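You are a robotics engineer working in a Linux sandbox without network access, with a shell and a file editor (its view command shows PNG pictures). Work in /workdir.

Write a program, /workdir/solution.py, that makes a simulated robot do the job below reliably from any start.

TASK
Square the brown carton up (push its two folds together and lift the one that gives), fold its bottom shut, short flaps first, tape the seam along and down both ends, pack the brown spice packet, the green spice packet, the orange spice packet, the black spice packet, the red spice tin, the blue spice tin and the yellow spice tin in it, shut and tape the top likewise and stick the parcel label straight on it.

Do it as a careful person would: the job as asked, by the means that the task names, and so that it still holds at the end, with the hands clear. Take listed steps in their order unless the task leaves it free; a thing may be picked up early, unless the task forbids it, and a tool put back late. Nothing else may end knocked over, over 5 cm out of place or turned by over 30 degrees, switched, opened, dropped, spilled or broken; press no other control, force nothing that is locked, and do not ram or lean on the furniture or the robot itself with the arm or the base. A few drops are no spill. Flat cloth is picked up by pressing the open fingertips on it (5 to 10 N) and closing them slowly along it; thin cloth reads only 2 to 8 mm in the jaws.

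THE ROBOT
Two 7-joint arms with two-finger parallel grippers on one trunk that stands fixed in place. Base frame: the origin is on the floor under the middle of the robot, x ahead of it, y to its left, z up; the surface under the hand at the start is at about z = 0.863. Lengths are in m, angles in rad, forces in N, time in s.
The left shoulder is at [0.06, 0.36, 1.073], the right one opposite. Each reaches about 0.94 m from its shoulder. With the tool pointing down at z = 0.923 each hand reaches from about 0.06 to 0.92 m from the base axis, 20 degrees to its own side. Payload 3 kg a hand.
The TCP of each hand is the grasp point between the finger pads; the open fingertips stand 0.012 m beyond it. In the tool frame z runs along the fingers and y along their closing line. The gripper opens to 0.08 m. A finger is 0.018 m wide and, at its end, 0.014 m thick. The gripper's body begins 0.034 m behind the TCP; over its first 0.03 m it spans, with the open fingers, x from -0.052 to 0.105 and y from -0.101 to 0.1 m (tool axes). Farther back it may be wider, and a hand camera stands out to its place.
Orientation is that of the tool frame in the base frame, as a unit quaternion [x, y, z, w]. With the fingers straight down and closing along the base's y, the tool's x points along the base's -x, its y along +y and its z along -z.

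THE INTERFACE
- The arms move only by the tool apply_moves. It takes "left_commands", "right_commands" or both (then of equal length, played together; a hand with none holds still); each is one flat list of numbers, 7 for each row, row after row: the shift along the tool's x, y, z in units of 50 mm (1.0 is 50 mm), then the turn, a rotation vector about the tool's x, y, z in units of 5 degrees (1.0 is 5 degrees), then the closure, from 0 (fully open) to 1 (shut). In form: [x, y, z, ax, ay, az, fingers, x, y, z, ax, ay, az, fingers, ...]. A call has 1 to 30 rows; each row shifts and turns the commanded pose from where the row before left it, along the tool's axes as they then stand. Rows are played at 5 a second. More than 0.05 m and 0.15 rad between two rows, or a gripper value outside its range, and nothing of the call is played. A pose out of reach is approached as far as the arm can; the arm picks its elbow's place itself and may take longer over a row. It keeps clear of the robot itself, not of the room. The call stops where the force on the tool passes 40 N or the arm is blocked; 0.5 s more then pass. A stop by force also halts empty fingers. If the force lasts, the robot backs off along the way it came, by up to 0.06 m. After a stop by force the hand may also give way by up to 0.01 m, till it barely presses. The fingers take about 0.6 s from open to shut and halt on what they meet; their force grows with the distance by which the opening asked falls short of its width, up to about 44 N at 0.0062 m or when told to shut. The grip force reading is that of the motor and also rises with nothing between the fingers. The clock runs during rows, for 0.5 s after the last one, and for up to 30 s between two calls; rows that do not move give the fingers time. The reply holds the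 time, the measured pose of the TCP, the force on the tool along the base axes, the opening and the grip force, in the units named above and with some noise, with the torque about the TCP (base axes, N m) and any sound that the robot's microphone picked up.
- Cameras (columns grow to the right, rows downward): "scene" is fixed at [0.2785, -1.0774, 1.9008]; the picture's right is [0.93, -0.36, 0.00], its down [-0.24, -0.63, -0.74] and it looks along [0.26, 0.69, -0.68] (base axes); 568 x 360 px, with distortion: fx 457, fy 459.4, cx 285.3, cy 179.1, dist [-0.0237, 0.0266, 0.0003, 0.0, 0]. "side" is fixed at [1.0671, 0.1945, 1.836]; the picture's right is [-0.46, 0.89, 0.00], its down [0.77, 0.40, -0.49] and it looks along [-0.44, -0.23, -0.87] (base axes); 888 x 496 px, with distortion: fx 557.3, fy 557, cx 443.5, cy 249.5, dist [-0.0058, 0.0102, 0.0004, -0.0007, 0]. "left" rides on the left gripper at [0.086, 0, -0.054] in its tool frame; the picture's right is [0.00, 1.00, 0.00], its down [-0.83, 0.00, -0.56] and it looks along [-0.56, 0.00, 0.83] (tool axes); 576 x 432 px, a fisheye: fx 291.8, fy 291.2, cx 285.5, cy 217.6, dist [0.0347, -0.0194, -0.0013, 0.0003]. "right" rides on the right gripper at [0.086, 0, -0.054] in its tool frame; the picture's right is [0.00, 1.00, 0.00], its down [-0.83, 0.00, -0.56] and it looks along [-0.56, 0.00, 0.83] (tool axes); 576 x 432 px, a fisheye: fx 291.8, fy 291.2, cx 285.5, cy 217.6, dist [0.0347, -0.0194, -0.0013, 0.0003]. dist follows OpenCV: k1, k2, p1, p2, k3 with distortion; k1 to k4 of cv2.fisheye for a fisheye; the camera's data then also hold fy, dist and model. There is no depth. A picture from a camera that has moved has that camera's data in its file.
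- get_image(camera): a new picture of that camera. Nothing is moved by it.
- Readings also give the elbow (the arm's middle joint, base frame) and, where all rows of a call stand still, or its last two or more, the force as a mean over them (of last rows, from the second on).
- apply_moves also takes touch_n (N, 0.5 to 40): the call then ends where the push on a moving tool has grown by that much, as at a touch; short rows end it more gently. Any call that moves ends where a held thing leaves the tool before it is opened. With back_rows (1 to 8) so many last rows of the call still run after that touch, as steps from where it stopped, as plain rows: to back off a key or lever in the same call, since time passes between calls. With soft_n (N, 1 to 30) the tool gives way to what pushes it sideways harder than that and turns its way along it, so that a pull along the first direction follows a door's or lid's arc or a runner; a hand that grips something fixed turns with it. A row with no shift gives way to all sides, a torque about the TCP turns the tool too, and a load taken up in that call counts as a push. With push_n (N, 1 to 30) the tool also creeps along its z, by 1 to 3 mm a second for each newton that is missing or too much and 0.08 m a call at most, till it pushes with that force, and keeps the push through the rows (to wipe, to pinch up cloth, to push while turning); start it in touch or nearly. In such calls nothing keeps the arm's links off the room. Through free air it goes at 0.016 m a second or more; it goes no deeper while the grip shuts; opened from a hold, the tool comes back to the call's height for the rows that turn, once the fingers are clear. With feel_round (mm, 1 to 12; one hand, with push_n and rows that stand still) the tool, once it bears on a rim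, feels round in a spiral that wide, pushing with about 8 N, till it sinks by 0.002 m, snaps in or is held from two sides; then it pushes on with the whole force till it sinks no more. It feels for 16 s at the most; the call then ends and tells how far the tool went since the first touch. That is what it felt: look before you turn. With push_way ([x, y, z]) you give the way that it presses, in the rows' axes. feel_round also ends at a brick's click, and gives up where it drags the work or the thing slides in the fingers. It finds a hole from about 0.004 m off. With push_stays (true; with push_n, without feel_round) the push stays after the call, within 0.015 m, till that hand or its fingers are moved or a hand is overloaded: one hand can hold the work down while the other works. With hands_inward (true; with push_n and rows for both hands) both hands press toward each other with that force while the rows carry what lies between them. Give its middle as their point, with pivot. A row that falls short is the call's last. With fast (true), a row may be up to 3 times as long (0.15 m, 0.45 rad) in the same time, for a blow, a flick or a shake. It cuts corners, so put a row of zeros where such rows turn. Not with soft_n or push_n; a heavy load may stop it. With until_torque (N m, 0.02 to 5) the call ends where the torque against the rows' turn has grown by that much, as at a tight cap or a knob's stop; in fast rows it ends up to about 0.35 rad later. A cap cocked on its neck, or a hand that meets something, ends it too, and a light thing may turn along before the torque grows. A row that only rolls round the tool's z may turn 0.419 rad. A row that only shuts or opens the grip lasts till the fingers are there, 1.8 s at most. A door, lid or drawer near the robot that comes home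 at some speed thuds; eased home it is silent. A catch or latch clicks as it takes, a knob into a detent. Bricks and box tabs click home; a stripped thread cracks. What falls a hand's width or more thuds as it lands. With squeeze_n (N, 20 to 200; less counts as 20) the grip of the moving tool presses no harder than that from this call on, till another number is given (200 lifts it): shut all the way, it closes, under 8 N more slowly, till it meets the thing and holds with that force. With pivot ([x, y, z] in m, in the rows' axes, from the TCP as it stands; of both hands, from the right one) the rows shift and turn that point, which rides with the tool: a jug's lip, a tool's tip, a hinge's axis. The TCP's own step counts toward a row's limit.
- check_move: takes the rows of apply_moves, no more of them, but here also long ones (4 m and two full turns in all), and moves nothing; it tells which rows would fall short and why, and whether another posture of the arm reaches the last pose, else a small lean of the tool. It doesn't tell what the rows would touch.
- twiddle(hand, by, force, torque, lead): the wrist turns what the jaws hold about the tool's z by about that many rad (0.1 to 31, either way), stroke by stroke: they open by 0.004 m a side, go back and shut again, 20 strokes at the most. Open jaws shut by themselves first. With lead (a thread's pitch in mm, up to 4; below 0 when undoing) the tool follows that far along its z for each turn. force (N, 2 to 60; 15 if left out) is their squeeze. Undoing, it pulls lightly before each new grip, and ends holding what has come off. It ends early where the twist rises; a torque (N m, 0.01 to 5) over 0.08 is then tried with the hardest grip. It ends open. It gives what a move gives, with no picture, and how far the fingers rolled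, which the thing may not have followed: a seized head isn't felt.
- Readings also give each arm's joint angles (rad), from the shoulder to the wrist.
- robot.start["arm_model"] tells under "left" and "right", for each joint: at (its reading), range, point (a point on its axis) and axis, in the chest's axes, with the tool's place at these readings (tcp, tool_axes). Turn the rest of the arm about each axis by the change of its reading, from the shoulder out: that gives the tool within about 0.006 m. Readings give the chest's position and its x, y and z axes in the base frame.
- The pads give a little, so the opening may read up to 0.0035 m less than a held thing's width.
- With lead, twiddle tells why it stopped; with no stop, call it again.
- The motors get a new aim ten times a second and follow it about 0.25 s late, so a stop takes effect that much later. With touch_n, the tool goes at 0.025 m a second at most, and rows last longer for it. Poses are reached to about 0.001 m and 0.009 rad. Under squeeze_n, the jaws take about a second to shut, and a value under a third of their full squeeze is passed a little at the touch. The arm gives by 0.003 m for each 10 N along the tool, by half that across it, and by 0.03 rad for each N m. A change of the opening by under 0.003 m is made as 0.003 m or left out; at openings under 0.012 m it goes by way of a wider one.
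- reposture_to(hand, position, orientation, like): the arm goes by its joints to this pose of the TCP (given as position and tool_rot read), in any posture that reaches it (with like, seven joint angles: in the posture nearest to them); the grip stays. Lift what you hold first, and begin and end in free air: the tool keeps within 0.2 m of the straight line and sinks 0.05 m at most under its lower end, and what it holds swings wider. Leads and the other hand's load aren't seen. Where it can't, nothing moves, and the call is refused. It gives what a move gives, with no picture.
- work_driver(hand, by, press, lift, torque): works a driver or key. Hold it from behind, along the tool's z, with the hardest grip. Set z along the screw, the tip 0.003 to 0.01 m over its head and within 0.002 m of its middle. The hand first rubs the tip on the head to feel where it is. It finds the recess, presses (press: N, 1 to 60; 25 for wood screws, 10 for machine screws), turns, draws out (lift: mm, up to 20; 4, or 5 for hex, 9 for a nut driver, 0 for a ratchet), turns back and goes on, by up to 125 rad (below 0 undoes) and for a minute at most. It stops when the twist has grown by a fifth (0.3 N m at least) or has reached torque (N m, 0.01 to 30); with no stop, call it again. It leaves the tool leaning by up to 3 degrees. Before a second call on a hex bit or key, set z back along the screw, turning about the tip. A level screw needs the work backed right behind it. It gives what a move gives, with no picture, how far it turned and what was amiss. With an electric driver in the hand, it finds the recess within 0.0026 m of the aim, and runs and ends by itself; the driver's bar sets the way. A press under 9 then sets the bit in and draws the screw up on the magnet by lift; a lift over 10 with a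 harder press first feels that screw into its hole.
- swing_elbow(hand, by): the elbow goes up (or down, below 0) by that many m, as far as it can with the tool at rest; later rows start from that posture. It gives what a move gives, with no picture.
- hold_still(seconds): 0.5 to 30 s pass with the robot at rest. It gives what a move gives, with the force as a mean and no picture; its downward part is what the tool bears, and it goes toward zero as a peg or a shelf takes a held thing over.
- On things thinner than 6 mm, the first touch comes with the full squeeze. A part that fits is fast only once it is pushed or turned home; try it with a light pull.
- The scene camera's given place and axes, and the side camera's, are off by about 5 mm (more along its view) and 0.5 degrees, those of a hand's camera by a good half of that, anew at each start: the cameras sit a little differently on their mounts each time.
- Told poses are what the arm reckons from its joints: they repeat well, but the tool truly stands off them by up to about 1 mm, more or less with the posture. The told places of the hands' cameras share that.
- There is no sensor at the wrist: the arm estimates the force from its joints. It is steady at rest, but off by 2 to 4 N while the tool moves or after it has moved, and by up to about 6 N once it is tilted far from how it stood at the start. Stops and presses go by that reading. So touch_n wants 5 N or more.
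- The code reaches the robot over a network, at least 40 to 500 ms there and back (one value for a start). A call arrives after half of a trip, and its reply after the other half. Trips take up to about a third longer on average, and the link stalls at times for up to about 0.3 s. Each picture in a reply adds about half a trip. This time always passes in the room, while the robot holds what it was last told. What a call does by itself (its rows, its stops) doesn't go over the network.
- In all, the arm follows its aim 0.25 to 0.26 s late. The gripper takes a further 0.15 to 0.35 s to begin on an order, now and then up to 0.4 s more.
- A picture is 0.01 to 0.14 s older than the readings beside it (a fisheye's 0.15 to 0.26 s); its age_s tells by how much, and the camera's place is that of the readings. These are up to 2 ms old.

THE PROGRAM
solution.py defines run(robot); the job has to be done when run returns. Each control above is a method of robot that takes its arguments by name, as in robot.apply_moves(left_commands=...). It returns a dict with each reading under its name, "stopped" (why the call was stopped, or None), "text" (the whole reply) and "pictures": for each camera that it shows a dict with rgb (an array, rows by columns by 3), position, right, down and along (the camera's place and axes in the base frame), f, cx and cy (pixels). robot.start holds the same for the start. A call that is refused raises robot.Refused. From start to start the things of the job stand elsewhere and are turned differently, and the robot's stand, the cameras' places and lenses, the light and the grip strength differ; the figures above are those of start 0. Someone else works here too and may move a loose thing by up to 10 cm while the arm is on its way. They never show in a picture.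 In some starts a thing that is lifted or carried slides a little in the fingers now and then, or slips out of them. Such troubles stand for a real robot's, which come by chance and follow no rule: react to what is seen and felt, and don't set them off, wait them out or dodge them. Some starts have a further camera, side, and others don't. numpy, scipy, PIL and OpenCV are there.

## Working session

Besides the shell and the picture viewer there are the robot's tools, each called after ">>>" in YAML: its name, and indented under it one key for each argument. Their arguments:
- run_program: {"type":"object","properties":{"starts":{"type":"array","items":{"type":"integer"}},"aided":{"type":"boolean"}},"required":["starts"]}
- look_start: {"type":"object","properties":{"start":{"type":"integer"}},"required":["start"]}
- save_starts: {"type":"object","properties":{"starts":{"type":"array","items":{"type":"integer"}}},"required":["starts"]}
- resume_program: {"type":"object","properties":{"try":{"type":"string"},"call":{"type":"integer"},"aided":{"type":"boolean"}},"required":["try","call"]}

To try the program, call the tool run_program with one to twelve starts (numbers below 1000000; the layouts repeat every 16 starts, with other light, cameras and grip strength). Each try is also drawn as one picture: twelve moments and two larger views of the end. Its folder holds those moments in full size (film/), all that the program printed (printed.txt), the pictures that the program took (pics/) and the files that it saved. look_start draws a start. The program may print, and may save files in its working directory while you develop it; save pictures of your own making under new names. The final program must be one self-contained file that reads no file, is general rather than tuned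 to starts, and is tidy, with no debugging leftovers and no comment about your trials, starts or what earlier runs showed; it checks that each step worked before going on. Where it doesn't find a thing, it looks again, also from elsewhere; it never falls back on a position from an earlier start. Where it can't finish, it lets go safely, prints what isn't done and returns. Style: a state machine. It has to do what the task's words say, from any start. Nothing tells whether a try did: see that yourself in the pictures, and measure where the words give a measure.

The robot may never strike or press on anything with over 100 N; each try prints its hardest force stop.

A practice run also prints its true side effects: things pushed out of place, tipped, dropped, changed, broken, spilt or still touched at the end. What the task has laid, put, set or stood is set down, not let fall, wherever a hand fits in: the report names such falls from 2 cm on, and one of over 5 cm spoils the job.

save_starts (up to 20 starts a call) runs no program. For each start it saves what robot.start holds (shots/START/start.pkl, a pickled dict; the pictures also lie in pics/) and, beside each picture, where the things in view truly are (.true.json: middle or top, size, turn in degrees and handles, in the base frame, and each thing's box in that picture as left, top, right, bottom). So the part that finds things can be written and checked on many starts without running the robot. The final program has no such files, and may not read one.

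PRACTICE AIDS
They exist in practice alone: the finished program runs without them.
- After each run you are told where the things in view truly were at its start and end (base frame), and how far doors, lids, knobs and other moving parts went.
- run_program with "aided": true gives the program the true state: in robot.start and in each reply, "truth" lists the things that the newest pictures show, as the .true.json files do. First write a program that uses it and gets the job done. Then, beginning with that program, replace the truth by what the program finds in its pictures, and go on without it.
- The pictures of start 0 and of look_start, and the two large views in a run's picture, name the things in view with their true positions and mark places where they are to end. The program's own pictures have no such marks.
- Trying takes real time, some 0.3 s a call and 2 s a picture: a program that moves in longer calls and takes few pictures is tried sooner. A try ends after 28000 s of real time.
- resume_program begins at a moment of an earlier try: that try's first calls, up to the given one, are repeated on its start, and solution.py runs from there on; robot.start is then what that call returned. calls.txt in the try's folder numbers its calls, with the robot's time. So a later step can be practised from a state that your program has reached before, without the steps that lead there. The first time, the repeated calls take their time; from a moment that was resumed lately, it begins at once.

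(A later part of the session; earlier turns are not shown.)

```bash
cd /workdir; cat dev/b_sight.py
```

```text
# ---------------------------------------------------------------- the shapes of things

HALF_L, HALF_W, FLAP = 0.122, 0.0875, 0.085
ITEMS = ("brown", "green", "orange", "black", "red", "blue", "yellow")
TINS = ITEMS[4:]


def block(x0, x1, y0, y1, z0, z1):
    return np.array([(x, y, z) for z in (z0, z1) for x in (x0, x1) for y in (y0, y1)], float)


def drum(x, y, r, z0, z1, arc=range(0, 360, 20)):
    return np.array([(x + r * cosd(a), y + r * sind(a), z) for z in (z0, z1) for a in arc])


def drawing(*corners):
    """A drawing on the leaning page of the leaflet, from its corners as (sideways, height)."""
    return np.array([(h / 2, -u, h) for u, h in corners])


def on_edge(hub_side):
    """The tape gun standing on its edge, with the roll's hub to the left (1) or right (-1)."""
    pitch = {1: 20, -1: -6.6}[hub_side]
    axes = np.array([(cosd(pitch), sind(pitch), 0), (0, 0, hub_side), hub_side * np.array([sind(pitch), -cosd(pitch), 0])])
    parts = [("orange", drum(0.1315, 0.027, 0.053, 0.004, 0.054)), ("red", block(-0.067, 0.067, -0.011, 0.011, 0.016, 0.042))]
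    return [(colour, (corners - (-0.067, 0.011 * hub_side, 0.029)) @ axes.T - 0.067 * X) for colour, corners in parts]


HUB_SIDE = {"gun on its roll": 1, "gun on its roller": -1}
# A thing is a list of convex parts, each with its colour, in the thing's own axes and above the table.
SHAPES = {
    **{name: [(name, block(-0.035, 0.035, -0.022, 0.022, 0, 0.038))] for name in ITEMS[:4]},
    **{name: [(name, drum(0, 0, 0.0235, 0.008, 0.039))] for name in TINS},
    "flat": [("card", block(-0.206, 0.206, -0.1355, 0.1355, 0, 0.01))],
    "gun": [("red", drum(0.1315, 0.027, 0.036, 0.054, 0.055)), ("red", block(-0.067, 0.067, -0.011, 0.011, 0.016, 0.042))],
    "gun upside down": [("red", drum(0.1315, -0.027, 0.036, 0.054, 0.055, range(210, 331, 20))),
                        ("red", block(-0.067, 0.052, -0.011, 0.011, 0.01, 0.036))],
    **{form: on_edge(side) for form, side in HUB_SIDE.items()},
    "feeder": [("dark", block(-0.028, 0.08, -0.059, 0.059, 0, 0.074)), ("print", block(-0.057, 0.057, -0.038, 0.038, 0.075, 0.075))],
    "label": [("pale", block(-0.038, 0.057, -0.038, 0.038, 0.105, 0.105))],
    "leaflet": [("ink", drawing((-0.146, 0.055), (-0.113, 0.082), (-0.05, 0.062), (-0.052, 0.035), (-0.085, 0.013), (-0.144, 0.033))),
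                ("ink", drawing((0.054, 0.014), (0.054, 0.076), (0.151, 0.076), (0.151, 0.014))),
                ("ink", drawing((-0.097, 0.142), (-0.065, 0.158), (-0.005, 0.14), (-0.006, 0.115), (-0.035, 0.097), (-0.094, 0.118)))],
}
FALLEN = {"gun": ["gun upside down", *HUB_SIDE]}
YAWS = {**{name: range(0, 180, 20) for name in ITEMS}, **dict.fromkeys(TINS, [0]),
        "flat": range(0, 180, 6), "gun": range(0, 360, 10), "feeder": range(-45, 46, 10), "leaflet": range(-40, 41, 5)}


def lying_tube(angle):
    """The opened carton on its side, about the middle of its lower wall, with its narrow walls at that angle."""
    corners = block(-0.1233, 0.1233, -0.1355, 0.1355, 0, 1)
    return [("card", corners * [1, 1, 0.007 + 0.171 * sind(angle)] + 0.171 * cosd(angle) * corners[:, 2:] * X)]


def standing(height, angle):
    """The upright carton, with its upper long flaps hinged at that height and folded in by that angle."""
    ridge, top = 0.088 - FLAP * sind(angle), height + FLAP * cosd(angle) + 0.001
    return [("card", np.vstack([block(-0.1205, 0.1205, -0.087, 0.087, height - 0.101, height),
                                block(-0.121, 0.121, -0.079, 0.079, 0, height if angle else top),
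                                block(-0.112, 0.112, -0.087, 0.087, 0, height), block(-0.112, 0.112, -ridge, ridge, top, top)]))]


def placed(points, pose):
    """Points of a thing in the base frame, for its pose: x, y, yaw and, for a carton that is not quite square, skew."""
    yaw, skewed = pose[2], sum(pose[2:])
    return np.asarray(points, float) @ [[cosd(yaw), sind(yaw), 0], [-sind(skewed), cosd(skewed), 0], Z] + [pose[0], pose[1], TABLE]


# ---------------------------------------------------------------- sight

# Hue, its spread, and the saturation from which a colour counts in full.
HUES = {"brown": (19, 5, 0.48), "green": (96, 22, 0.33), "orange": (31, 5, 0.6), "red": (1, 8, 0.48),
        "blue": (220, 20, 0.42), "yellow": (48, 7, 0.68), "card": (29, 10, 0.3), "ink": (26, 14, 0.28)}
CELL = 0.004
AREA = np.stack(np.meshgrid(np.arange(0.15, 1.15, CELL), np.arange(-0.85, 0.65, CELL), [TABLE], indexing="ij"), -1)[:, :, 0]


def ramp(v, none, full):
    return np.clip((v - none) / (full - none), 0, 1)


class View:
    """A picture of a hand camera, with its colours taken relative to those of the bare table.

    With `screen` set to the standing carton's pose, what lies behind that counts as out of sight."""

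    def __init__(self, picture, hand, opening, mount):
        self.picture, self.hand, self.screen = picture, hand, None
        self.remount(mount)
        rgb = cv2.GaussianBlur(np.float32(picture["rgb"]), (0, 0), 0.8)
        row, column = np.indices(rgb.shape[:2]) - np.array([picture["cy"], picture["cx"]])[:, None, None]
        aside = abs(column) - 1180 * opening
        finger = (row > 64) & (aside > -10) & (aside < 58 + 1.1 * (row - 64))
        self.hidden = finger | (row > 155) | (np.hypot(row, column) > 1.07 * picture["f"])
        self.maps = {}

        bare = self.sample(rgb, AREA[40:190:3, 70:295:3]).reshape(-1, 3)
        bare = bare[bare.min(1) >= 0.8 * bare.max(1)]
        bare = bare if len(bare) > 50 else rgb.reshape(-1, 3)
        white = np.median(bare[bare[:, 1] >= np.median(bare[:, 1])], axis=0)
        self.hue, saturation, self.value = cv2.split(cv2.cvtColor(np.float32(rgb / white), cv2.COLOR_RGB2HSV))
        self.saturation = saturation * self.value / (self.value + 0.04)

    def remount(self, mount):
        """Corrects the camera's told place by a shift and a small turn in its own axes."""
        told = np.array([self.picture[k] for k in ("right", "down", "along")], float)
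        self.eye = self.picture["position"] + mount[:3] @ told
        self.axes = Rotation.from_rotvec(mount[3:]).as_matrix().T @ told
        self.plans = {}

    def cast(self, points):
        """The places on the table that these points hide."""
        return self.eye + (points - self.eye) * ((self.eye[2] - TABLE) / np.maximum(self.eye[2] - points[:, 2:], 0.01))

    def sample(self, image, points):
        """What a picture-sized array holds where the points show, and NaN where they don't."""
        x, y, z = np.moveaxis((points - self.eye) @ self.axes.T, -1, 0)
        c, r = self.picture, np.maximum(np.hypot(x, y), 1e-9)
        angle = np.minimum(np.arctan2(r, z), 1.3)
        scale = angle * np.polyval([*c["dist"][::-1], 1], angle ** 2) / r
        u, v = np.float32(x * scale * c["f"] + c["cx"]), np.float32(y * scale * c["fy"] + c["cy"])
        values = cv2.remap(image, u, v, cv2.INTER_LINEAR, borderMode=cv2.BORDER_REPLICATE)
        values[cv2.remap(self.hidden.view(np.uint8), u, v, cv2.INTER_NEAREST, borderValue=1) > 0] = np.nan
        if self.screen is not None:
            values[self.screened(points)] = np.nan
        return values

    def screened(self, points):
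        """Whether the lines of sight to these points pass through the carton."""
        eye, ends = ((p - placed((0, 0, 0), self.screen)) @ turn(Z, self.screen[2]) for p in (self.eye, points))
        low, high = ((np.array(corner) - eye) / (ends - eye) for corner in ((-HALF_L, -HALF_W, -1), (HALF_L, HALF_W, 0.185)))
        return np.minimum(low, high).max(-1) < np.minimum(np.maximum(low, high).min(-1), 1)

    def likeness(self, colour):
        """From 0 to 1 for each pixel."""
        if colour not in self.maps:
            if colour in HUES:
                hue, spread, full = HUES[colour]
                like = np.exp(-0.5 * (wrap(self.hue - hue) / spread) ** 2) * ramp(self.saturation, 0.05, full)
                like = like * (ramp(self.saturation, 0.75, 0.5) if colour == "card" else 1)
            elif colour == "black":
                like = cv2.morphologyEx(ramp(self.value, 0.75, 0.27) * ramp(self.saturation, 0.45, 0.25), cv2.MORPH_CLOSE, np.ones((7, 7)))
            elif colour == "dark":
                like = ramp(self.value, 0.75, 0.4) * ramp(self.saturation, 0.45, 0.25)
            elif colour == "bright":
                like = ramp(self.value, 0.55, 0.85) * ramp(self.saturation, 0.28, 0.12)
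            elif colour == "pale":
                like = ramp(self.value, 0.35, 0.6) * ramp(self.saturation, 0.28, 0.12)
            else:
                like = 1 - self.likeness("dark")
            self.maps[colour] = np.float32(like)
        return self.maps[colour]

    def learn(self, colour, points):
        """Takes all that differs from the usual colour at these points as a colour of its own."""
        hue, saturation = (np.nanmedian(self.sample(channel, points)) for channel in (self.hue, self.saturation))
        self.maps[colour] = np.float32(1 - np.exp(-0.5 * ((wrap(self.hue - hue) / 7) ** 2 + ((self.saturation - saturation) / 0.12) ** 2)))

    def contrast(self, colour, corners, reach):
        """Round the outline of a convex part: by how much more of its colour there is just inside than just outside."""
        ahead = corners.mean(0) - self.eye
        plane = tool(ahead, self.axes[0])[:, :2]
        rays = corners - self.eye
        flat = rays @ plane * (ahead @ ahead / np.maximum(rays @ ahead, 1e-3))[:, None]
        hull = flat[cv2.convexHull(np.float32(flat), returnPoints=False)[:, 0]]
        edges = np.roll(hull, -1, axis=0) - hull
        lengths = np.linalg.norm(edges, axis=1) + 1e-9
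        ends = np.cumsum(lengths)
        along = (np.arange(90) + 0.5) / 90 * ends[-1]
        k = np.searchsorted(ends, along)
        way = edges[k] / lengths[k, None]
        points = hull[k] + way * (along - ends[k] + lengths[k])[:, None]
        offsets = reach * np.array([-7, -5, -3, -1, 1, 3, 5, 7])[:, None, None] / 8
        values = self.sample(self.likeness(colour), self.eye + ahead + (points + offsets * way[:, ::-1] * [1, -1]) @ plane.T)
        steps = values[:4].mean(0) - values[4:].mean(0)
        return steps[~np.isnan(steps)]


def plan(views, colour, height):
    """A map, seen from above, of where a colour shows at some height over the table."""
    for v in views:
        if (colour, height) not in v.plans:
            v.plans[colour, height] = v.sample(v.likeness(colour), AREA + height * Z)
    maps = np.array([v.plans[colour, height] for v in views])
    return np.nansum(maps, axis=0) / np.maximum((~np.isnan(maps)).sum(0), 1).astype(np.float32)


def agreement(views, parts, pose, reach=0.005):
    """How well a thing at that pose explains the pictures: near 1 at best, near 0 where it is not there or not in sight."""
    steps = np.concatenate([v.contrast(colour, placed(corners, pose), reach) for colour, corners in parts for v in views])
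    return float(steps.sum() / max(len(steps), 45 * len(parts)))


def refine(views, parts, pose, spread=0.012):
    """The pose near this one that explains the pictures best, and its agreement."""
    size = max(np.ptp(np.vstack([c for _, c in parts])[:, :2], axis=0)) / 2
    for reach in np.geomspace(spread, 0.005, 2 if spread < 0.02 else 3):
        simplex = np.vstack([pose, pose + np.diag([reach, reach] + [math.degrees(reach / size)] * (len(pose) - 2)) * 0.6])
        best = minimize(lambda p: -agreement(views, parts, p, reach), pose, method="Nelder-Mead",
                        options={"initial_simplex": simplex, "xatol": 0.1, "fatol": 0.001, "maxfev": 30 * len(pose)})
        pose = best.x
    return pose, -best.fun


def search(views, parts, yaws, where):
    """The best pose for a thing among the cells `where`, and its agreement."""
    scores = []
    for yaw in yaws:
        total = 0
        for colour, corners in parts:
            cells = placed(corners, (0, 0, yaw))[:, 1::-1] / CELL
            n = int(abs(cells).max()) + 6
            inside = cv2.fillConvexPoly(np.zeros((2 * n + 1, 2 * n + 1), np.float32), cv2.convexHull(np.int32(np.round(cells + n))), 1)
            round_it = cv2.dilate(inside, np.ones((7, 7))) - inside
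            height = round(float(corners[:, 2].max() if len(corners) > 6 else corners[:, 2].mean()), 3)
            total = total + cv2.filter2D(plan(views, colour, height), -1, inside / inside.sum() - round_it / round_it.sum())
        scores.append(total)
    best, found = np.where(where, np.max(scores, axis=0), -9), []
    while len(found) < (2 if any(a > 0.25 for _, a in found) else 8):
        i, j = np.unravel_index(np.argmax(best), best.shape)
        starts = [(*AREA[i, j, :2], yaw) + shift for yaw in yaws for shift in (0 * X, *(0.014 * turn(Z, a) @ X for a in range(0, 360, 60)))]
        pose, score = refine(views, parts, max(starts, key=lambda pose: agreement(views, parts, pose, 0.012)))
        found.append((pose, score * (np.linalg.norm(AREA[where][:, :2] - pose[:2], axis=1).min() < 0.008)))
        best[max(i - 10, 0):i + 11, max(j - 10, 0):j + 11] = -9
    return max(found, key=lambda f: f[1])


def find_mounts(views):
    """How the two cameras truly sit on the hands: so that all views agree on where the table's pattern lies."""
    step = 0.0015
    cells = np.stack(np.meshgrid(np.arange(0.25, 0.95, step), np.arange(-0.6, 0.45, step), [TABLE], indexing="ij"), -1)[:, :, 0]
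    patterns, bare = [], []
    for v in views:
        value = np.nan_to_num(v.sample(v.value, cells)) + 0.01
        patterns.append(np.uint8(np.clip(128 + 400 * (value / cv2.GaussianBlur(value, (0, 0), 8) - 1), 0, 255)))
        bare.append(cv2.erode(np.uint8(v.sample(v.likeness("pale"), cells) > 0.5), np.ones((25, 25))))
    pairs = []
    for a, b in itertools.combinations(range(len(views)), 2):
        here = cv2.goodFeaturesToTrack(patterns[a], 40, 0.1, 25, mask=bare[a] & bare[b], blockSize=15)
        if here is not None:
            there, found, _ = cv2.calcOpticalFlowPyrLK(patterns[a], patterns[b], here, None, winSize=(27, 27), maxLevel=2)
            ends = [cells[0, 0] + step * p[found > 0] @ np.array([Y, X]) for p in (here, there)]
            pairs.append([(views[k], (p - views[k].eye) @ views[k].axes.T) for k, p in zip((a, b), ends)])

    def misfit(sigmas):
        mounts = dict(zip(HANDS, sigmas.reshape(2, 6) * np.repeat([0.003, 0.005], 3)))
        for v in views:
            v.remount(mounts[v.hand])
        gaps = [np.subtract(*(v.cast(v.eye + rays @ v.axes) for v, rays in pair))[:, :2].ravel() for pair in pairs]
        return np.concatenate([sigmas, *(g / 0.001 for g in gaps)]), mounts

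    return misfit(least_squares(lambda s: misfit(s)[0], np.zeros(12), loss="cauchy").x)[1]


def table_corner(views):
    """The pose of the table's near left corner, from where its bright top ends."""
    ahead, aside = np.arange(0.13, 0.85, CELL), np.arange(-0.3, 0.6, CELL)
    cells, best = np.stack(np.meshgrid(ahead, aside, [0], indexing="ij"), -1)[:, :, 0], (-np.inf, None)
    for yaw in range(-6, 7):
        bright = np.array([v.sample(v.likeness("bright"), placed(cells, (0, 0, yaw))) for v in views])
        bright = np.nansum(bright, axis=0) / np.maximum((~np.isnan(bright)).sum(0), 1)
        near = np.convolve(bright[:, aside < 0.3].mean(1), [1, 1, 1, 0, -1, -1, -1], "same") * (ahead > 0.15) * (ahead < 0.34)
        left = np.convolve(bright[ahead > 0.35].mean(0), [-1, -1, -1, 0, 1, 1, 1], "same") * (aside > 0.3)
        corner = placed((ahead[near.argmax()], aside[left.argmax()], 0), (0, 0, yaw))
        best = max(best, (near.max() + left.max(), (*corner[:2], yaw)), key=lambda b: b[0])
    return best[1]


def slotted_end(views, pose):
    """The flat carton's pose, turned so that its x runs from the narrow upper wall to the wide one."""
    slots = np.array([(-0.033, y, 0.009) for y in np.linspace(0.06, 0.125, 8) for y in (y, -y)])

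    def shade(yaw):
        across = placed(slots, (*pose[:2], yaw)) + np.linspace(-0.008, 0.008, 9)[:, None, None] * (turn(Z, yaw) @ X)
        values = np.hstack([v.sample(v.value, across) for v in views])
        return np.nanmean(values.min(0) / values.max(0))
    return np.array([*pose[:2], wrap(min((pose[2], pose[2] + 180), key=shade), -90)])
```

```bash
cd /workdir; cat dev/c_room.py
```

```text
# ---------------------------------------------------------------- room to move

# The bulk of a thing: upright boxes with rounded corners, as (x0, x1, y0, y1, top, radius) in its own axes.
BULK = {
    **{name: [(-0.035, 0.035, -0.022, 0.022, 0.038, 0)] for name in ITEMS[:4]},
    **{name: [(-0.024, 0.024, -0.024, 0.024, 0.039, 0.024)] for name in TINS},
    "gun": [(-0.067, 0.09, -0.012, 0.012, 0.044, 0), (0.0785, 0.1845, -0.026, 0.08, 0.055, 0.053),
            (0.16, 0.25, -0.046, 0.004, 0.056, 0.012)],
    "feeder": [(-0.028, 0.08, -0.059, 0.059, 0.076, 0), (-0.057, 0.057, -0.038, 0.038, 0.076, 0)],
    "leaflet": [(h / 2 - 0.02, 0.19, -0.21, 0.21, h, 0) for h in np.linspace(0.038, 0.266, 7)],
    "flat": [(-0.206, 0.206, -0.1355, 0.1355, 0.01, 0)],
    "open": [(-0.127, 0.127, -0.092, 0.092, 0.192, 0)],
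}


def distance(points, bulk, pose):
    """From each point to a thing of that bulk and pose; below zero inside it. Poses may be given as arrays."""
    c, s = np.cos(np.radians(pose[2])), np.sin(np.radians(pose[2]))
    dx, dy = points[..., 0] - pose[0], points[..., 1] - pose[1]
    x, y, least = c * dx + s * dy, c * dy - s * dx, np.inf
    for x0, x1, y0, y1, top, radius in bulk:
        u, v = abs(x - (x0 + x1) / 2) - (x1 - x0) / 2 + radius, abs(y - (y0 + y1) / 2) - (y1 - y0) / 2 + radius
        beside = np.hypot(np.maximum(u, 0), np.maximum(v, 0)) + np.minimum(np.maximum(u, v), 0) - radius
        least = np.minimum(least, np.maximum(beside, points[..., 2] - TABLE - top))
    return least


def lattice(x0, x1, y0, y1, z0, z1, step=0.018):
    sides = [np.linspace(a, b, math.ceil((b - a) / step) + 1) for a, b in ((x0, x1), (y0, y1), (z0, z1))]
    return np.array(list(itertools.product(*sides)))


@functools.cache
def outline(name):
    points = np.vstack([lattice(*part[:4], 0, 0, 0.006) for part in BULK[name]])
    return points[abs(distance(points, BULK[name], (0, 0, 0))) < 0.003]


def rim(name, pose):
    """Points round the foot of a thing."""
    return placed(outline(name), pose)


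PALM = np.vstack([lattice(-0.013, 0.013, -0.1, 0.1, -0.034, -0.034), lattice(-0.021, 0.021, -0.1, 0.1, -0.105, -0.06),
                  lattice(-0.052, -0.052, -0.016, 0.016, -0.085, -0.041), lattice(0.075, 0.105, -0.015, 0.015, -0.085, -0.047),
                  *(drum(0, 0, 0.047, z, z - 0.025) for z in (-0.105, -0.155))])


def hand_points(hand, p, R, opening):
    """Points on a hand and on the wrist's housing, which stands out toward the shoulder."""
    fingers = [(x, k * (opening / 2 + y), z) for x in (-0.009, 0.009) for k in (-1, 1)
               for y, z in ((0, 0.012), (0.014, 0.012), (0.019, -0.012), (0.026, -0.03))]
    back = R.T @ (SHOULDER[hand] - p)
    housing = placed(lattice(0.05, 0.13, -0.13, 0.13, -0.16, -0.16, 0.03), (0, 0, heading(back))) - TABLE * Z
    return p + np.vstack([fingers, PALM, housing]) @ R.T


def spare_reach(hand, p, R):
    """How much farther the arm could stretch from this pose; below zero where it can't take it."""
    wrist = p - 0.21 * R[:, 2] - SHOULDER[hand]
    along = wrist @ R[:, 2]
    stretch = math.hypot(np.linalg.norm(wrist - along * R[:, 2]) - 0.088, along)
    turned = split(hand, p, R)[6] - easy_yaw(hand, p)
    return 0.72 - stretch if stretch > 0.2 and abs(turned) < 153 else -1.0


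def in_reach(hand, p, R):
    return spare_reach(hand, p, R) > 0.012


def reachable(hand, p, R):
    """This position, drawn toward the shoulder as far as it takes to reach it."""
    way = unit((SHOULDER[hand] - p) * [1, 1, 0])
    return next((p + back * way for back in np.arange(0, 0.3, 0.01) if in_reach(hand, p + back * way, R)), p)


# Where the arms do each part of the work with ease, as the carton's pose.
STAND_AT, SHUT_AT, PACK_AT = (0.5, 0.0, 90.0), (0.538, 0.02, 176.0), (0.52, -0.05, 143.0)
TURNING = [(-0.158, 0.158, -0.158, 0.158, 1, 0.158)]
SQUARING = [(-0.212, 0.212, -0.142, 0.142, 1, 0), (-0.24, 0.24, -0.046, 0.046, 1, 0)]
FIXED = ("gun", "feeder", "leaflet")
LANE_OFFSET = 0.012
GUN_GRIP, GUN_TOOL, ROLLER = np.array([0.067, 0.0, 0.025]), down(0, 13), np.array([0.2355, -0.032, 0.029])
# For each way that the gun may lie: places along its handle, and heights, at which it can be slid.
HANDLE = {"gun": [(x, 0.047) for x in (0.055, 0.035, 0, -0.04)], "gun upside down": [(x, 0.04) for x in (0.035, 0, -0.04)],
          **dict.fromkeys(HUB_SIDE, [(-0.045, 0.021)])}
ROLL_TOP = {"gun": (0.1315, 0.027, 0.055), "gun upside down": (0.1315, -0.027, 0.057), **dict.fromkeys(HUB_SIDE, (0.11, 0, 0.106))}


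def gun_in_the_open(yaw):
    """The tape gun's pose in the middle of the free space between the carton and the label's feeder."""
    return np.array([0.49 - 0.09 * cosd(yaw), -0.3 - 0.09 * sind(yaw), yaw])


class Room:
    """Where things stand on the table, and where that leaves space to work."""

    def __init__(self):
        self.at, self.form, self.corner = {}, {}, None

    def items(self):
        return [name for name in ITEMS if name in self.at]

    def on_table(self, points):
        """How far points lie within the table's near and left edges."""
        return -distance(points, [(0, 2, -2, 0, 1, 0)], self.corner)

    def region(self, name, unknown=ITEMS):
        """The cells of the table in which a thing can be, leaving aside the `unknown` things."""
        x, y, within = AREA[..., 0], AREA[..., 1], self.on_table(AREA)
        if name not in ITEMS:
            return (within > 0.04) & (x > (0.6 if name == "leaflet" else 0)) & (y < (-0.2 if name == "feeder" else 1))
        free = [distance(AREA, BULK[other], self.at[other]) > 0.01
                for other in (*FIXED, "open", *ITEMS) if other in self.at and other not in unknown]
        return np.all([within > 0.005, x < 1.02, y > -0.3, *free], axis=0)

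    def clearance(self, points, **changes):
        """How near some points come to any thing; `changes` gives other poses for things, or None to leave them out."""
        return min(distance(points, BULK[name], pose).min() for name, pose in {**self.at, **changes}.items() if pose is not None)

    def space_for(self, p, R, opening, hand="left", **changes):
        """A hand's clearance as it comes along its fingers to this pose, or what is left of the arm's reach if that is less."""
        spare = min(spare_reach(hand, p - back * R[:, 2], R) for back in (0, 0.08))
        if spare < 0:
            return spare
        points = np.vstack([hand_points(hand, p - back * R[:, 2], R, opening) for back in (0, 0.03)])
        return min(self.clearance(points, **changes), 2 * (points[:, 2].min() - TABLE), spare)

    def grasp(self, name, pose, for_packing, **changes):
        """The left hand's best pose and opening for taking an item, or None."""
        tin, best = name in TINS, (-np.inf, None)
        if for_packing:
            ways = itertools.product(range(0, 360, 15 if tin else 180), (0,), (0,), (0 if tin else LANE_OFFSET,))
        else:
            ways = itertools.product(range(0, 360, 15) if tin else (0, 25, 90, 155, 180, 205, 270, 335),
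                                     sorted(range(-50, 51, 10), key=abs), (0, 10, -10), (0,) if tin else (0, 0.02, -0.02, 0.028, -0.028))
        for twist, pitch, roll, offset in ways:
            R, askew = down(pose[2] + twist, pitch) @ turn(X, roll), 0 if tin else abs(wrap(twist, 0, 180))
            opening = 0.066 if tin else 0.08 if askew else 0.062
            p = placed((0, 0, 0.031 if for_packing or abs(pitch) > 40 else 0.026), pose) - offset * turn(Z, pose[2] + twist) @ X
            effort = abs(pitch) / 3000 + abs(roll) / 1000 + abs(offset) / 4 + (0.012 if askew else 0)
            effort += abs(wrap(pose[2] + twist - easy_yaw("left", p))) / 50000
            if 0.016 - effort > best[0] and not (askew and offset) and (in_reach("left", p, R) or not for_packing):
                space = self.space_for(p, R, opening, **{name: None, **changes})
                if space > 0.004 and min(space, 0.016) - effort > best[0]:
                    best = min(space, 0.016) - effort, (p, R, opening)
        return best[1]

    def is_free(self, name, path):
        """Whether the left hand can carry that item through these poses."""
        keys = [split("left", *pose) for pose in path]
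        return all(self.space_for(*join(key), 0.05, **{name: None}) > 0.003 for a, b in zip(keys, keys[1:]) for key in np.linspace(a, b, 7))

    def first_to_shift(self, name):
        """The item itself, unless a neighbour is all that keeps the hand from it."""
        others = [other for other in self.items() if other != name]
        if self.grasp(name, self.at[name], False):
            return name
        grasp = self.grasp(name, self.at[name], False, **dict.fromkeys(others))
        if grasp is None:
            return name
        return min(others, key=lambda other: distance(hand_points("left", *grasp), BULK[other], self.at[other]).min())

    def pressing(self, hand, name, top):
        """Poses with the shut fingertips on that point of a thing, the best first."""
        tips, poses = block(-0.009, 0.009, -0.014, 0.014, 0.012, 0.012), []
        for yaw, pitch, roll in itertools.product(range(0, 360, 20), (-14, 0, 14), range(-40, 41, 10)):
            R = down(yaw, pitch) @ turn(X, roll)
            corners = tips @ R.T
            p = placed(top, self.at[name]) - corners[corners[:, 2] < corners[:, 2].min() + 0.001].mean(0)
            if (space := self.space_for(p, R, 0, hand, **{name: None})) > 0.004:
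                poses.append((min(space, 0.02) - (abs(roll) + abs(pitch)) / 1e4, p, R))
        return [pose[1:] for pose in sorted(poses, key=lambda pose: -pose[0])]

    def dragging(self, name):
        """For an item that can't be grasped: a pose with the shut fingertips on its top, and a shift after which it can be."""
        pose, poses = self.at[name], self.pressing("left", name, (0, 0, 0.039))[:10]
        for length, way in itertools.product((0.09, 0.05), heading([0.55, 0.3] - pose[:2]) + np.array([0, 25, -25, 50, -50, 75, -75])):
            steps = np.linspace(0.3, 1, 4)[:, None] * length * (turn(Z, way) @ X)
            free = all(self.clearance(rim(name, pose + step), **{name: None}) > 0.003 for step in steps)
            if free and self.grasp(name, pose + steps[-1], False):
                for p, R in poses:
                    if all(self.space_for(p + step, R, 0, **{name: None}) > 0.002 for step in steps):
                        return p, R, steps[-1]
        return None

    def making_way(self, name):
        """A pose of the open carton that leaves the hand clearly more room at this item, or None."""
        start, rims = self.at["open"], {other: rim(other, pose) for other, pose in self.at.items() if other != "open"}
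        best = (distance(rims[name], BULK["open"], start).min() + 0.015, None)
        for shift in itertools.product(np.arange(-0.08, 0.081, 0.01), np.arange(-0.08, 0.081, 0.01), (-15, 0, 15)):
            path = np.linspace(start, np.add(PACK_AT, shift), 6)
            gain = min(distance(rims[name], BULK["open"], path[-1]).min(), 0.085) - 0.1 * np.linalg.norm((path[-1] - start) * [1, 1, 0.002])
            if gain > best[0] and self.on_table(rim("open", path[-1])).min() > 0.02:
                gaps = [distance(points[:, None], BULK["open"], path.T).min(0) for points in rims.values()]
                if all(gap.min() > min(gap[0], 0.01) - 0.002 for gap in gaps):
                    best = gain, path[-1]
        return best[1]

    @staticmethod
    def leeway(points, path):
        """How far some points keep from the flat carton on this path, and from the work that follows."""
        turning = min(distance(points, TURNING, at).min() for at in (STAND_AT, SHUT_AT, PACK_AT))
        if path is None:
            return turning
        return min(turning, distance(points, SQUARING, path[-1]).min(), distance(points[:, None], BULK["flat"], path.T).min() - 0.008)

    def parking(self, name, grasp, path):
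        """A pose out of the way at which an item so grasped can be set down and later taken up, and the hand's pose for it."""
        old, spots = self.at[name], []
        for x, y, yaw in itertools.product(np.arange(0.29, 0.74, 0.02), np.arange(0.11, 0.52, 0.02),
                                           (0,) if name in TINS else (0, 45, 90, 135)):
            points = rim(name, (x, y, yaw))
            space = min(self.clearance(points, **{name: None, "flat": None}), self.leeway(points, path) + 0.02, self.on_table(points).min())
            if space > 0.015 and self.leeway(points, path) > 0.008 and math.dist((x, y), old[:2]) > 0.04:
                spots.append((min(space, 0.045) - 0.02 * math.dist((x, y), old[:2]), (x, y, yaw)))
        for _, (x, y, yaw) in sorted(spots, reverse=True):
            if self.grasp(name, (x, y, yaw), True, open=self.at.get("open", PACK_AT), flat=None):
                for twist in sorted(wrap(yaw - old[2] + np.arange(0, 360, 30 if name in TINS else 180)), key=abs):
                    p, R = turn(Z, twist) @ (grasp[0] - [*old[:2], 0]) + [x, y, 0], turn(Z, twist) @ grasp[1]
                    outward = R[:, 2] @ unit((p - SHOULDER["left"]) * [1, 1, 0])
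                    if outward < 0.55 and self.space_for(p, R, grasp[2], **{name: None}) > 0.008:
                        return np.array([x, y, yaw]), p, R
        return None

    def can_take_gun(self, pose, space=0.003):
        hands = [hand_points("right", placed(GUN_GRIP + ahead * X, pose), turn(Z, pose[2]) @ GUN_TOOL, 0.05)
                 for ahead in (-0.015, -0.005, 0.005)]
        return self.clearance(np.vstack(hands), gun=None, open=None) > space

    def gun_stand(self, home):
        """The pose nearest to the tape gun's own at which the right hand has room to take it."""
        shifts = sorted(itertools.product(np.arange(-0.1, 0.05, 0.01), np.arange(-0.1, 0.1, 0.01), (0,)), key=np.linalg.norm)
        return next((pose for pose in home + shifts if all(self.can_take_gun(pose + 0.006 * k * Y, 0.008) for k in (-1, 0, 1))
                     and self.clearance(rim("gun", pose), gun=None) > 0.005 and self.leeway(rim("gun", pose), None) > 0), home)

    def gun_rim(self, pose):
        return placed(outline("gun") * [1, -1 if self.form["gun"] == "gun upside down" else 1, 1], pose)

    def gun_slide(self, goal):
        """The right hand's poses for sliding the tape gun there by its handle, if that can be done. Wide turns are made in the open."""
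        start = self.at["gun"]
        yaws = np.linspace(start[2], wrap(goal[2], start[2]), 8)
        turning = [gun_in_the_open(yaw) for yaw in yaws] if np.ptp(yaws) > 25 else []
        poses, best = [*turning, (*goal[:2], yaws[-1])], (-np.inf, None)
        poses = [*np.linspace(start, poses[0], 5, endpoint=False), *poses]
        if min(distance(self.gun_rim(pose), BULK["open"], self.at["open"]).min() for pose in poses[1:]) < 0:
            return None
        for (x, height), twist in itertools.product(HANDLE[self.form["gun"]], (0, 180)):
            steps = [(placed((x, 0, height), pose), down(pose[2] + twist)) for pose in poses]
            spaces = [self.clearance(hand_points("right", *step, 0.05), gun=None) for step in steps]
            free = np.cumprod([in_reach("right", *step) and space > -0.002 for step, space in zip(steps, spaces)])
            if free[5]:
                best = max(best, (min(*spaces, 0.004) + 0.01 * free.mean() + x / 100, steps[:free.sum()]), key=lambda b: b[0])
        return best[1]

    def gun_dragging(self):
        """A pose with the right hand's shut fingertips on the tape gun's roll, and a shift that takes it toward the open."""
        pose, top, best = self.at["gun"], ROLL_TOP[self.form["gun"]], (-np.inf, None)
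        way = placed((0.54, -0.32, top[2]), (0, 0, 0)) - placed(top, pose)
        for length, angle in itertools.product((0.04, 0.1, 0.17, 0.24), range(-90, 91, 15)):
            steps = np.linspace(0.2, 1, 5)[:, None] * length * (turn(Z, angle) @ unit(way))
            rims = [self.gun_rim(pose + step) for step in steps]
            rubbing = sum(max(0.01 - self.clearance(points, gun=None), 0) for points in rims)
            gain = -np.linalg.norm(way - steps[-1]) - 3 * rubbing + 3 * min(self.on_table(rims[-1]).min(), 0)
            best = max(best, (gain, steps), key=lambda b: b[0])
        for p, R in self.pressing("right", "gun", top):
            if all(self.space_for(p + step, R, 0, "right", gun=None) > 0.002 for step in best[1]):
                return p, R, best[1][-1]
        return None

    def righting_place(self):
        """The pose in the open, turned no more than it need be, at which the fallen tape gun can be laid the right way up."""
        yaw = self.at["gun"][2]
        if self.form["gun"] in HUB_SIDE:
            poses = [gun_in_the_open(yaw + twist) for twist in sorted(range(-180, 180, 10), key=abs)]
            return next((pose for pose in poses if all(self.gun_tipping(pose + twist * Z) for twist in (-10, 0, 10))), poses[0])
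        return gun_in_the_open(wrap(0, yaw, 180))

    def gun_tipping(self, pose):
        """The right hand's poses for tipping the tape gun by its roll onto its plate, if there is room for that."""
        k = HUB_SIDE[self.form["gun"]]
        edge, top = placed((0.11, -k * 0.027, 0), pose), placed((0.11, 0, 0.095), pose)
        turns = [turn(turn(Z, pose[2]) @ X, k * angle) for angle in range(0, 51, 10)]
        steps = [(edge + Q @ (top - edge), Q @ down(pose[2])) for Q in turns]
        steps.append((steps[-1][0] - 0.08 * steps[-1][1][:, 2], steps[-1][1]))
        fall = placed(lattice(0.05, 0.24, -0.19, 0, 0.02, 0.02) * [1, k, 1], pose)
        points = np.vstack([fall, *(hand_points("right", *step, 0.08) for step in steps)])
        free = min(self.clearance(points, gun=None), self.on_table(fall).min()) > 0.005
        return steps if free and all(in_reach("right", *step) for step in steps) else None

    def squaring_room(self, pose):
        """The least space between the fixed things and the carton or the right hand while it is squared there."""
        e = turn(Z, pose[2]) @ X
        hands = [hand_points("right", placed((x, 0, 0.015), pose), turn(np.cross(Z, e), -6) @ tool(-Z, e), 0.05) for x in (0.205, 0.226)]
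        return min(distance(np.vstack([*hands, rim("flat", pose)]), BULK[name], self.at[name]).min() for name in FIXED)

    def ready(self, pose):
        """Whether the flat carton can be squared where it lies."""
        return 0.575 < pose[0] < 0.64 and -0.12 < pose[1] < 0.1 and -109 < pose[2] < -78 and self.squaring_room(pose) > 0.006

    def slide_path(self):
        """The flat carton's way to a pose at which it can be squared, clear of the fixed things and of most items."""
        start, t = self.at["flat"], np.linspace(0, 1, 15)[:, None]
        if self.ready(start):
            return start[None]
        fixed = np.vstack([rim(name, self.at[name]) for name in FIXED])[::2, None]
        rims = [rim(name, self.at[name])[::2] for name in self.items()]
        wanted = np.minimum(distance(fixed, BULK["flat"], start).min() - 0.002 + 0.08 * t[:, 0], 0.018)
        best = (np.inf, None)
        for goal in itertools.product((0.59, 0.61, 0.625), np.arange(-0.1, 0.09, 0.02), (-103, -94, -85)):
            if self.squaring_room(goal) > 0.016:
                lost = [self.leeway(r, np.array([goal])) < 0.008 for r in rims]
                for bow in itertools.product((0, -0.03, 0.03, -0.06), (0, 0.03, -0.03, 0.06), (0,)):
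                    path = start + (goal - start) * np.hstack([t, t, t * t * (3 - 2 * t)]) + np.sin(np.pi * t) ** 0.7 * bow
                    cost = 3 * np.linalg.norm(np.diff(path * [1, 1, 0.002], axis=0), axis=1).sum() + abs(goal[1])
                    if cost + sum(lost) < best[0] and (distance(fixed, BULK["flat"], path.T).min(0) >= wanted).all():
                        cost += sum(gone or self.leeway(r, path) < 0.008 for r, gone in zip(rims, lost))
                        best = min(best, (cost, path), key=lambda b: b[0])
        return best[1]
```

```bash
cd /workdir; ls runs/107_start87 runs/107_start87/film; ls runs/107_start87/pics | tail -60 | tr '\n' ' '; cat runs/107_start87/printed.txt; echo; cat runs/107_start88/printed.txt; cat dev/sheet.py
```

```text
runs/107_start87:
calls.txt
film
film.png
pics
printed.txt
solution.py

runs/107_start87/film:
00_0s.png
01_54s.png
02_88s.png
03_134s.png
04_201s.png
05_279s.png
06_442s.png
07_608s.png
08_798s.png
09_935s.png
10_1099s.png
11_1286s.png
639_left.json 639_left.png 640_right.json 640_right.png 642_left.json 642_left.png 644_left.json 644_left.png 646_left.json 646_left.png 647_right.json 647_right.png 649_left.json 649_left.png 651_left.json 651_left.png 653_left.json 653_left.png 655_left.json 655_left.png 657_left.json 657_left.png 658_right.json 658_right.png 661_left.json 661_left.png 662_right.json 662_right.png 668_left.json 668_left.png 669_right.json 669_right.png 672_left.json 672_left.png 673_right.json 673_right.png 675_left.json 675_left.png 677_left.json 677_left.png 679_left.json 679_left.png 680_right.json 680_right.png 682_left.json 682_left.png 684_left.json 684_left.png 686_left.json 686_left.png 688_left.json 688_left.png 690_left.json 690_left.png 691_right.json 691_right.png 693_left.json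 693_left.png 694_right.json 694_right.png pack: the held thing has slipped out
pack: the held thing has slipped out
pack: the held thing has slipped out
pack: the held thing has slipped out
pack: the held thing has slipped out
pack: the held thing has slipped out
pack: can't find: blue
pack: can't find: blue
pack: can't find: blue
pack: can't find: blue
pack: can't find: blue
Not done: pack the blue item; pack the yellow item; fold the top shut; tape the top; stick the label on straight; see that the tape gun is in its place.

clear: the held thing has slipped out
clear: can't find: red
clear: can't find: red
clear: can't find: red
clear: can't find: red
clear: can't find: red
clear: can't find: red
clear: can't find: red
Not done: square the carton up; fold the bottom shut; tape the bottom; pack the brown item; pack the green item; pack the orange item; pack the black item; pack the red item; pack the blue item; pack the yellow item; fold the top shut; tape the top; stick the label on straight; see that the tape gun is in its place.
"sheet.py RUN cols width name... -> v/m.png"
import sys,glob,os
from PIL import Image, ImageDraw
d=glob.glob('/workdir/runs/%s*'%sys.argv[1])[0]; cols,w=int(sys.argv[2]),int(sys.argv[3])
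files=[glob.glob('%s/pics/%s*.png'%(d,n))[0] if not os.path.exists(n) else n for n in sys.argv[4:]]
ims=[Image.open(f).convert('RGB') for f in files]; h=int(w*0.75)
S=Image.new('RGB',(w*cols,h*((len(ims)+cols-1)//cols)))
for i,(f,im) in enumerate(zip(files,ims)):
    im=im.resize((w,int(w*im.height/im.width))); ImageDraw.Draw(im).text((4,4),os.path.basename(f),fill=(255,0,0)); S.paste(im,(i%cols*w,i//cols*h))
S.save('/workdir/v/m.png')
```

```bash
cd /workdir; python3 dev/sheet.py 107_start87 3 480 495_right 504_left 510_left 512_left 514_left 517_left; cp v/m.png v/m87.png; python3 dev/sheet.py 107_start88 3 480 014_left 017_left 029_left 031_left 034_left 036_left; cp v/m.png v/m88.png
```

```text
(no output)
```

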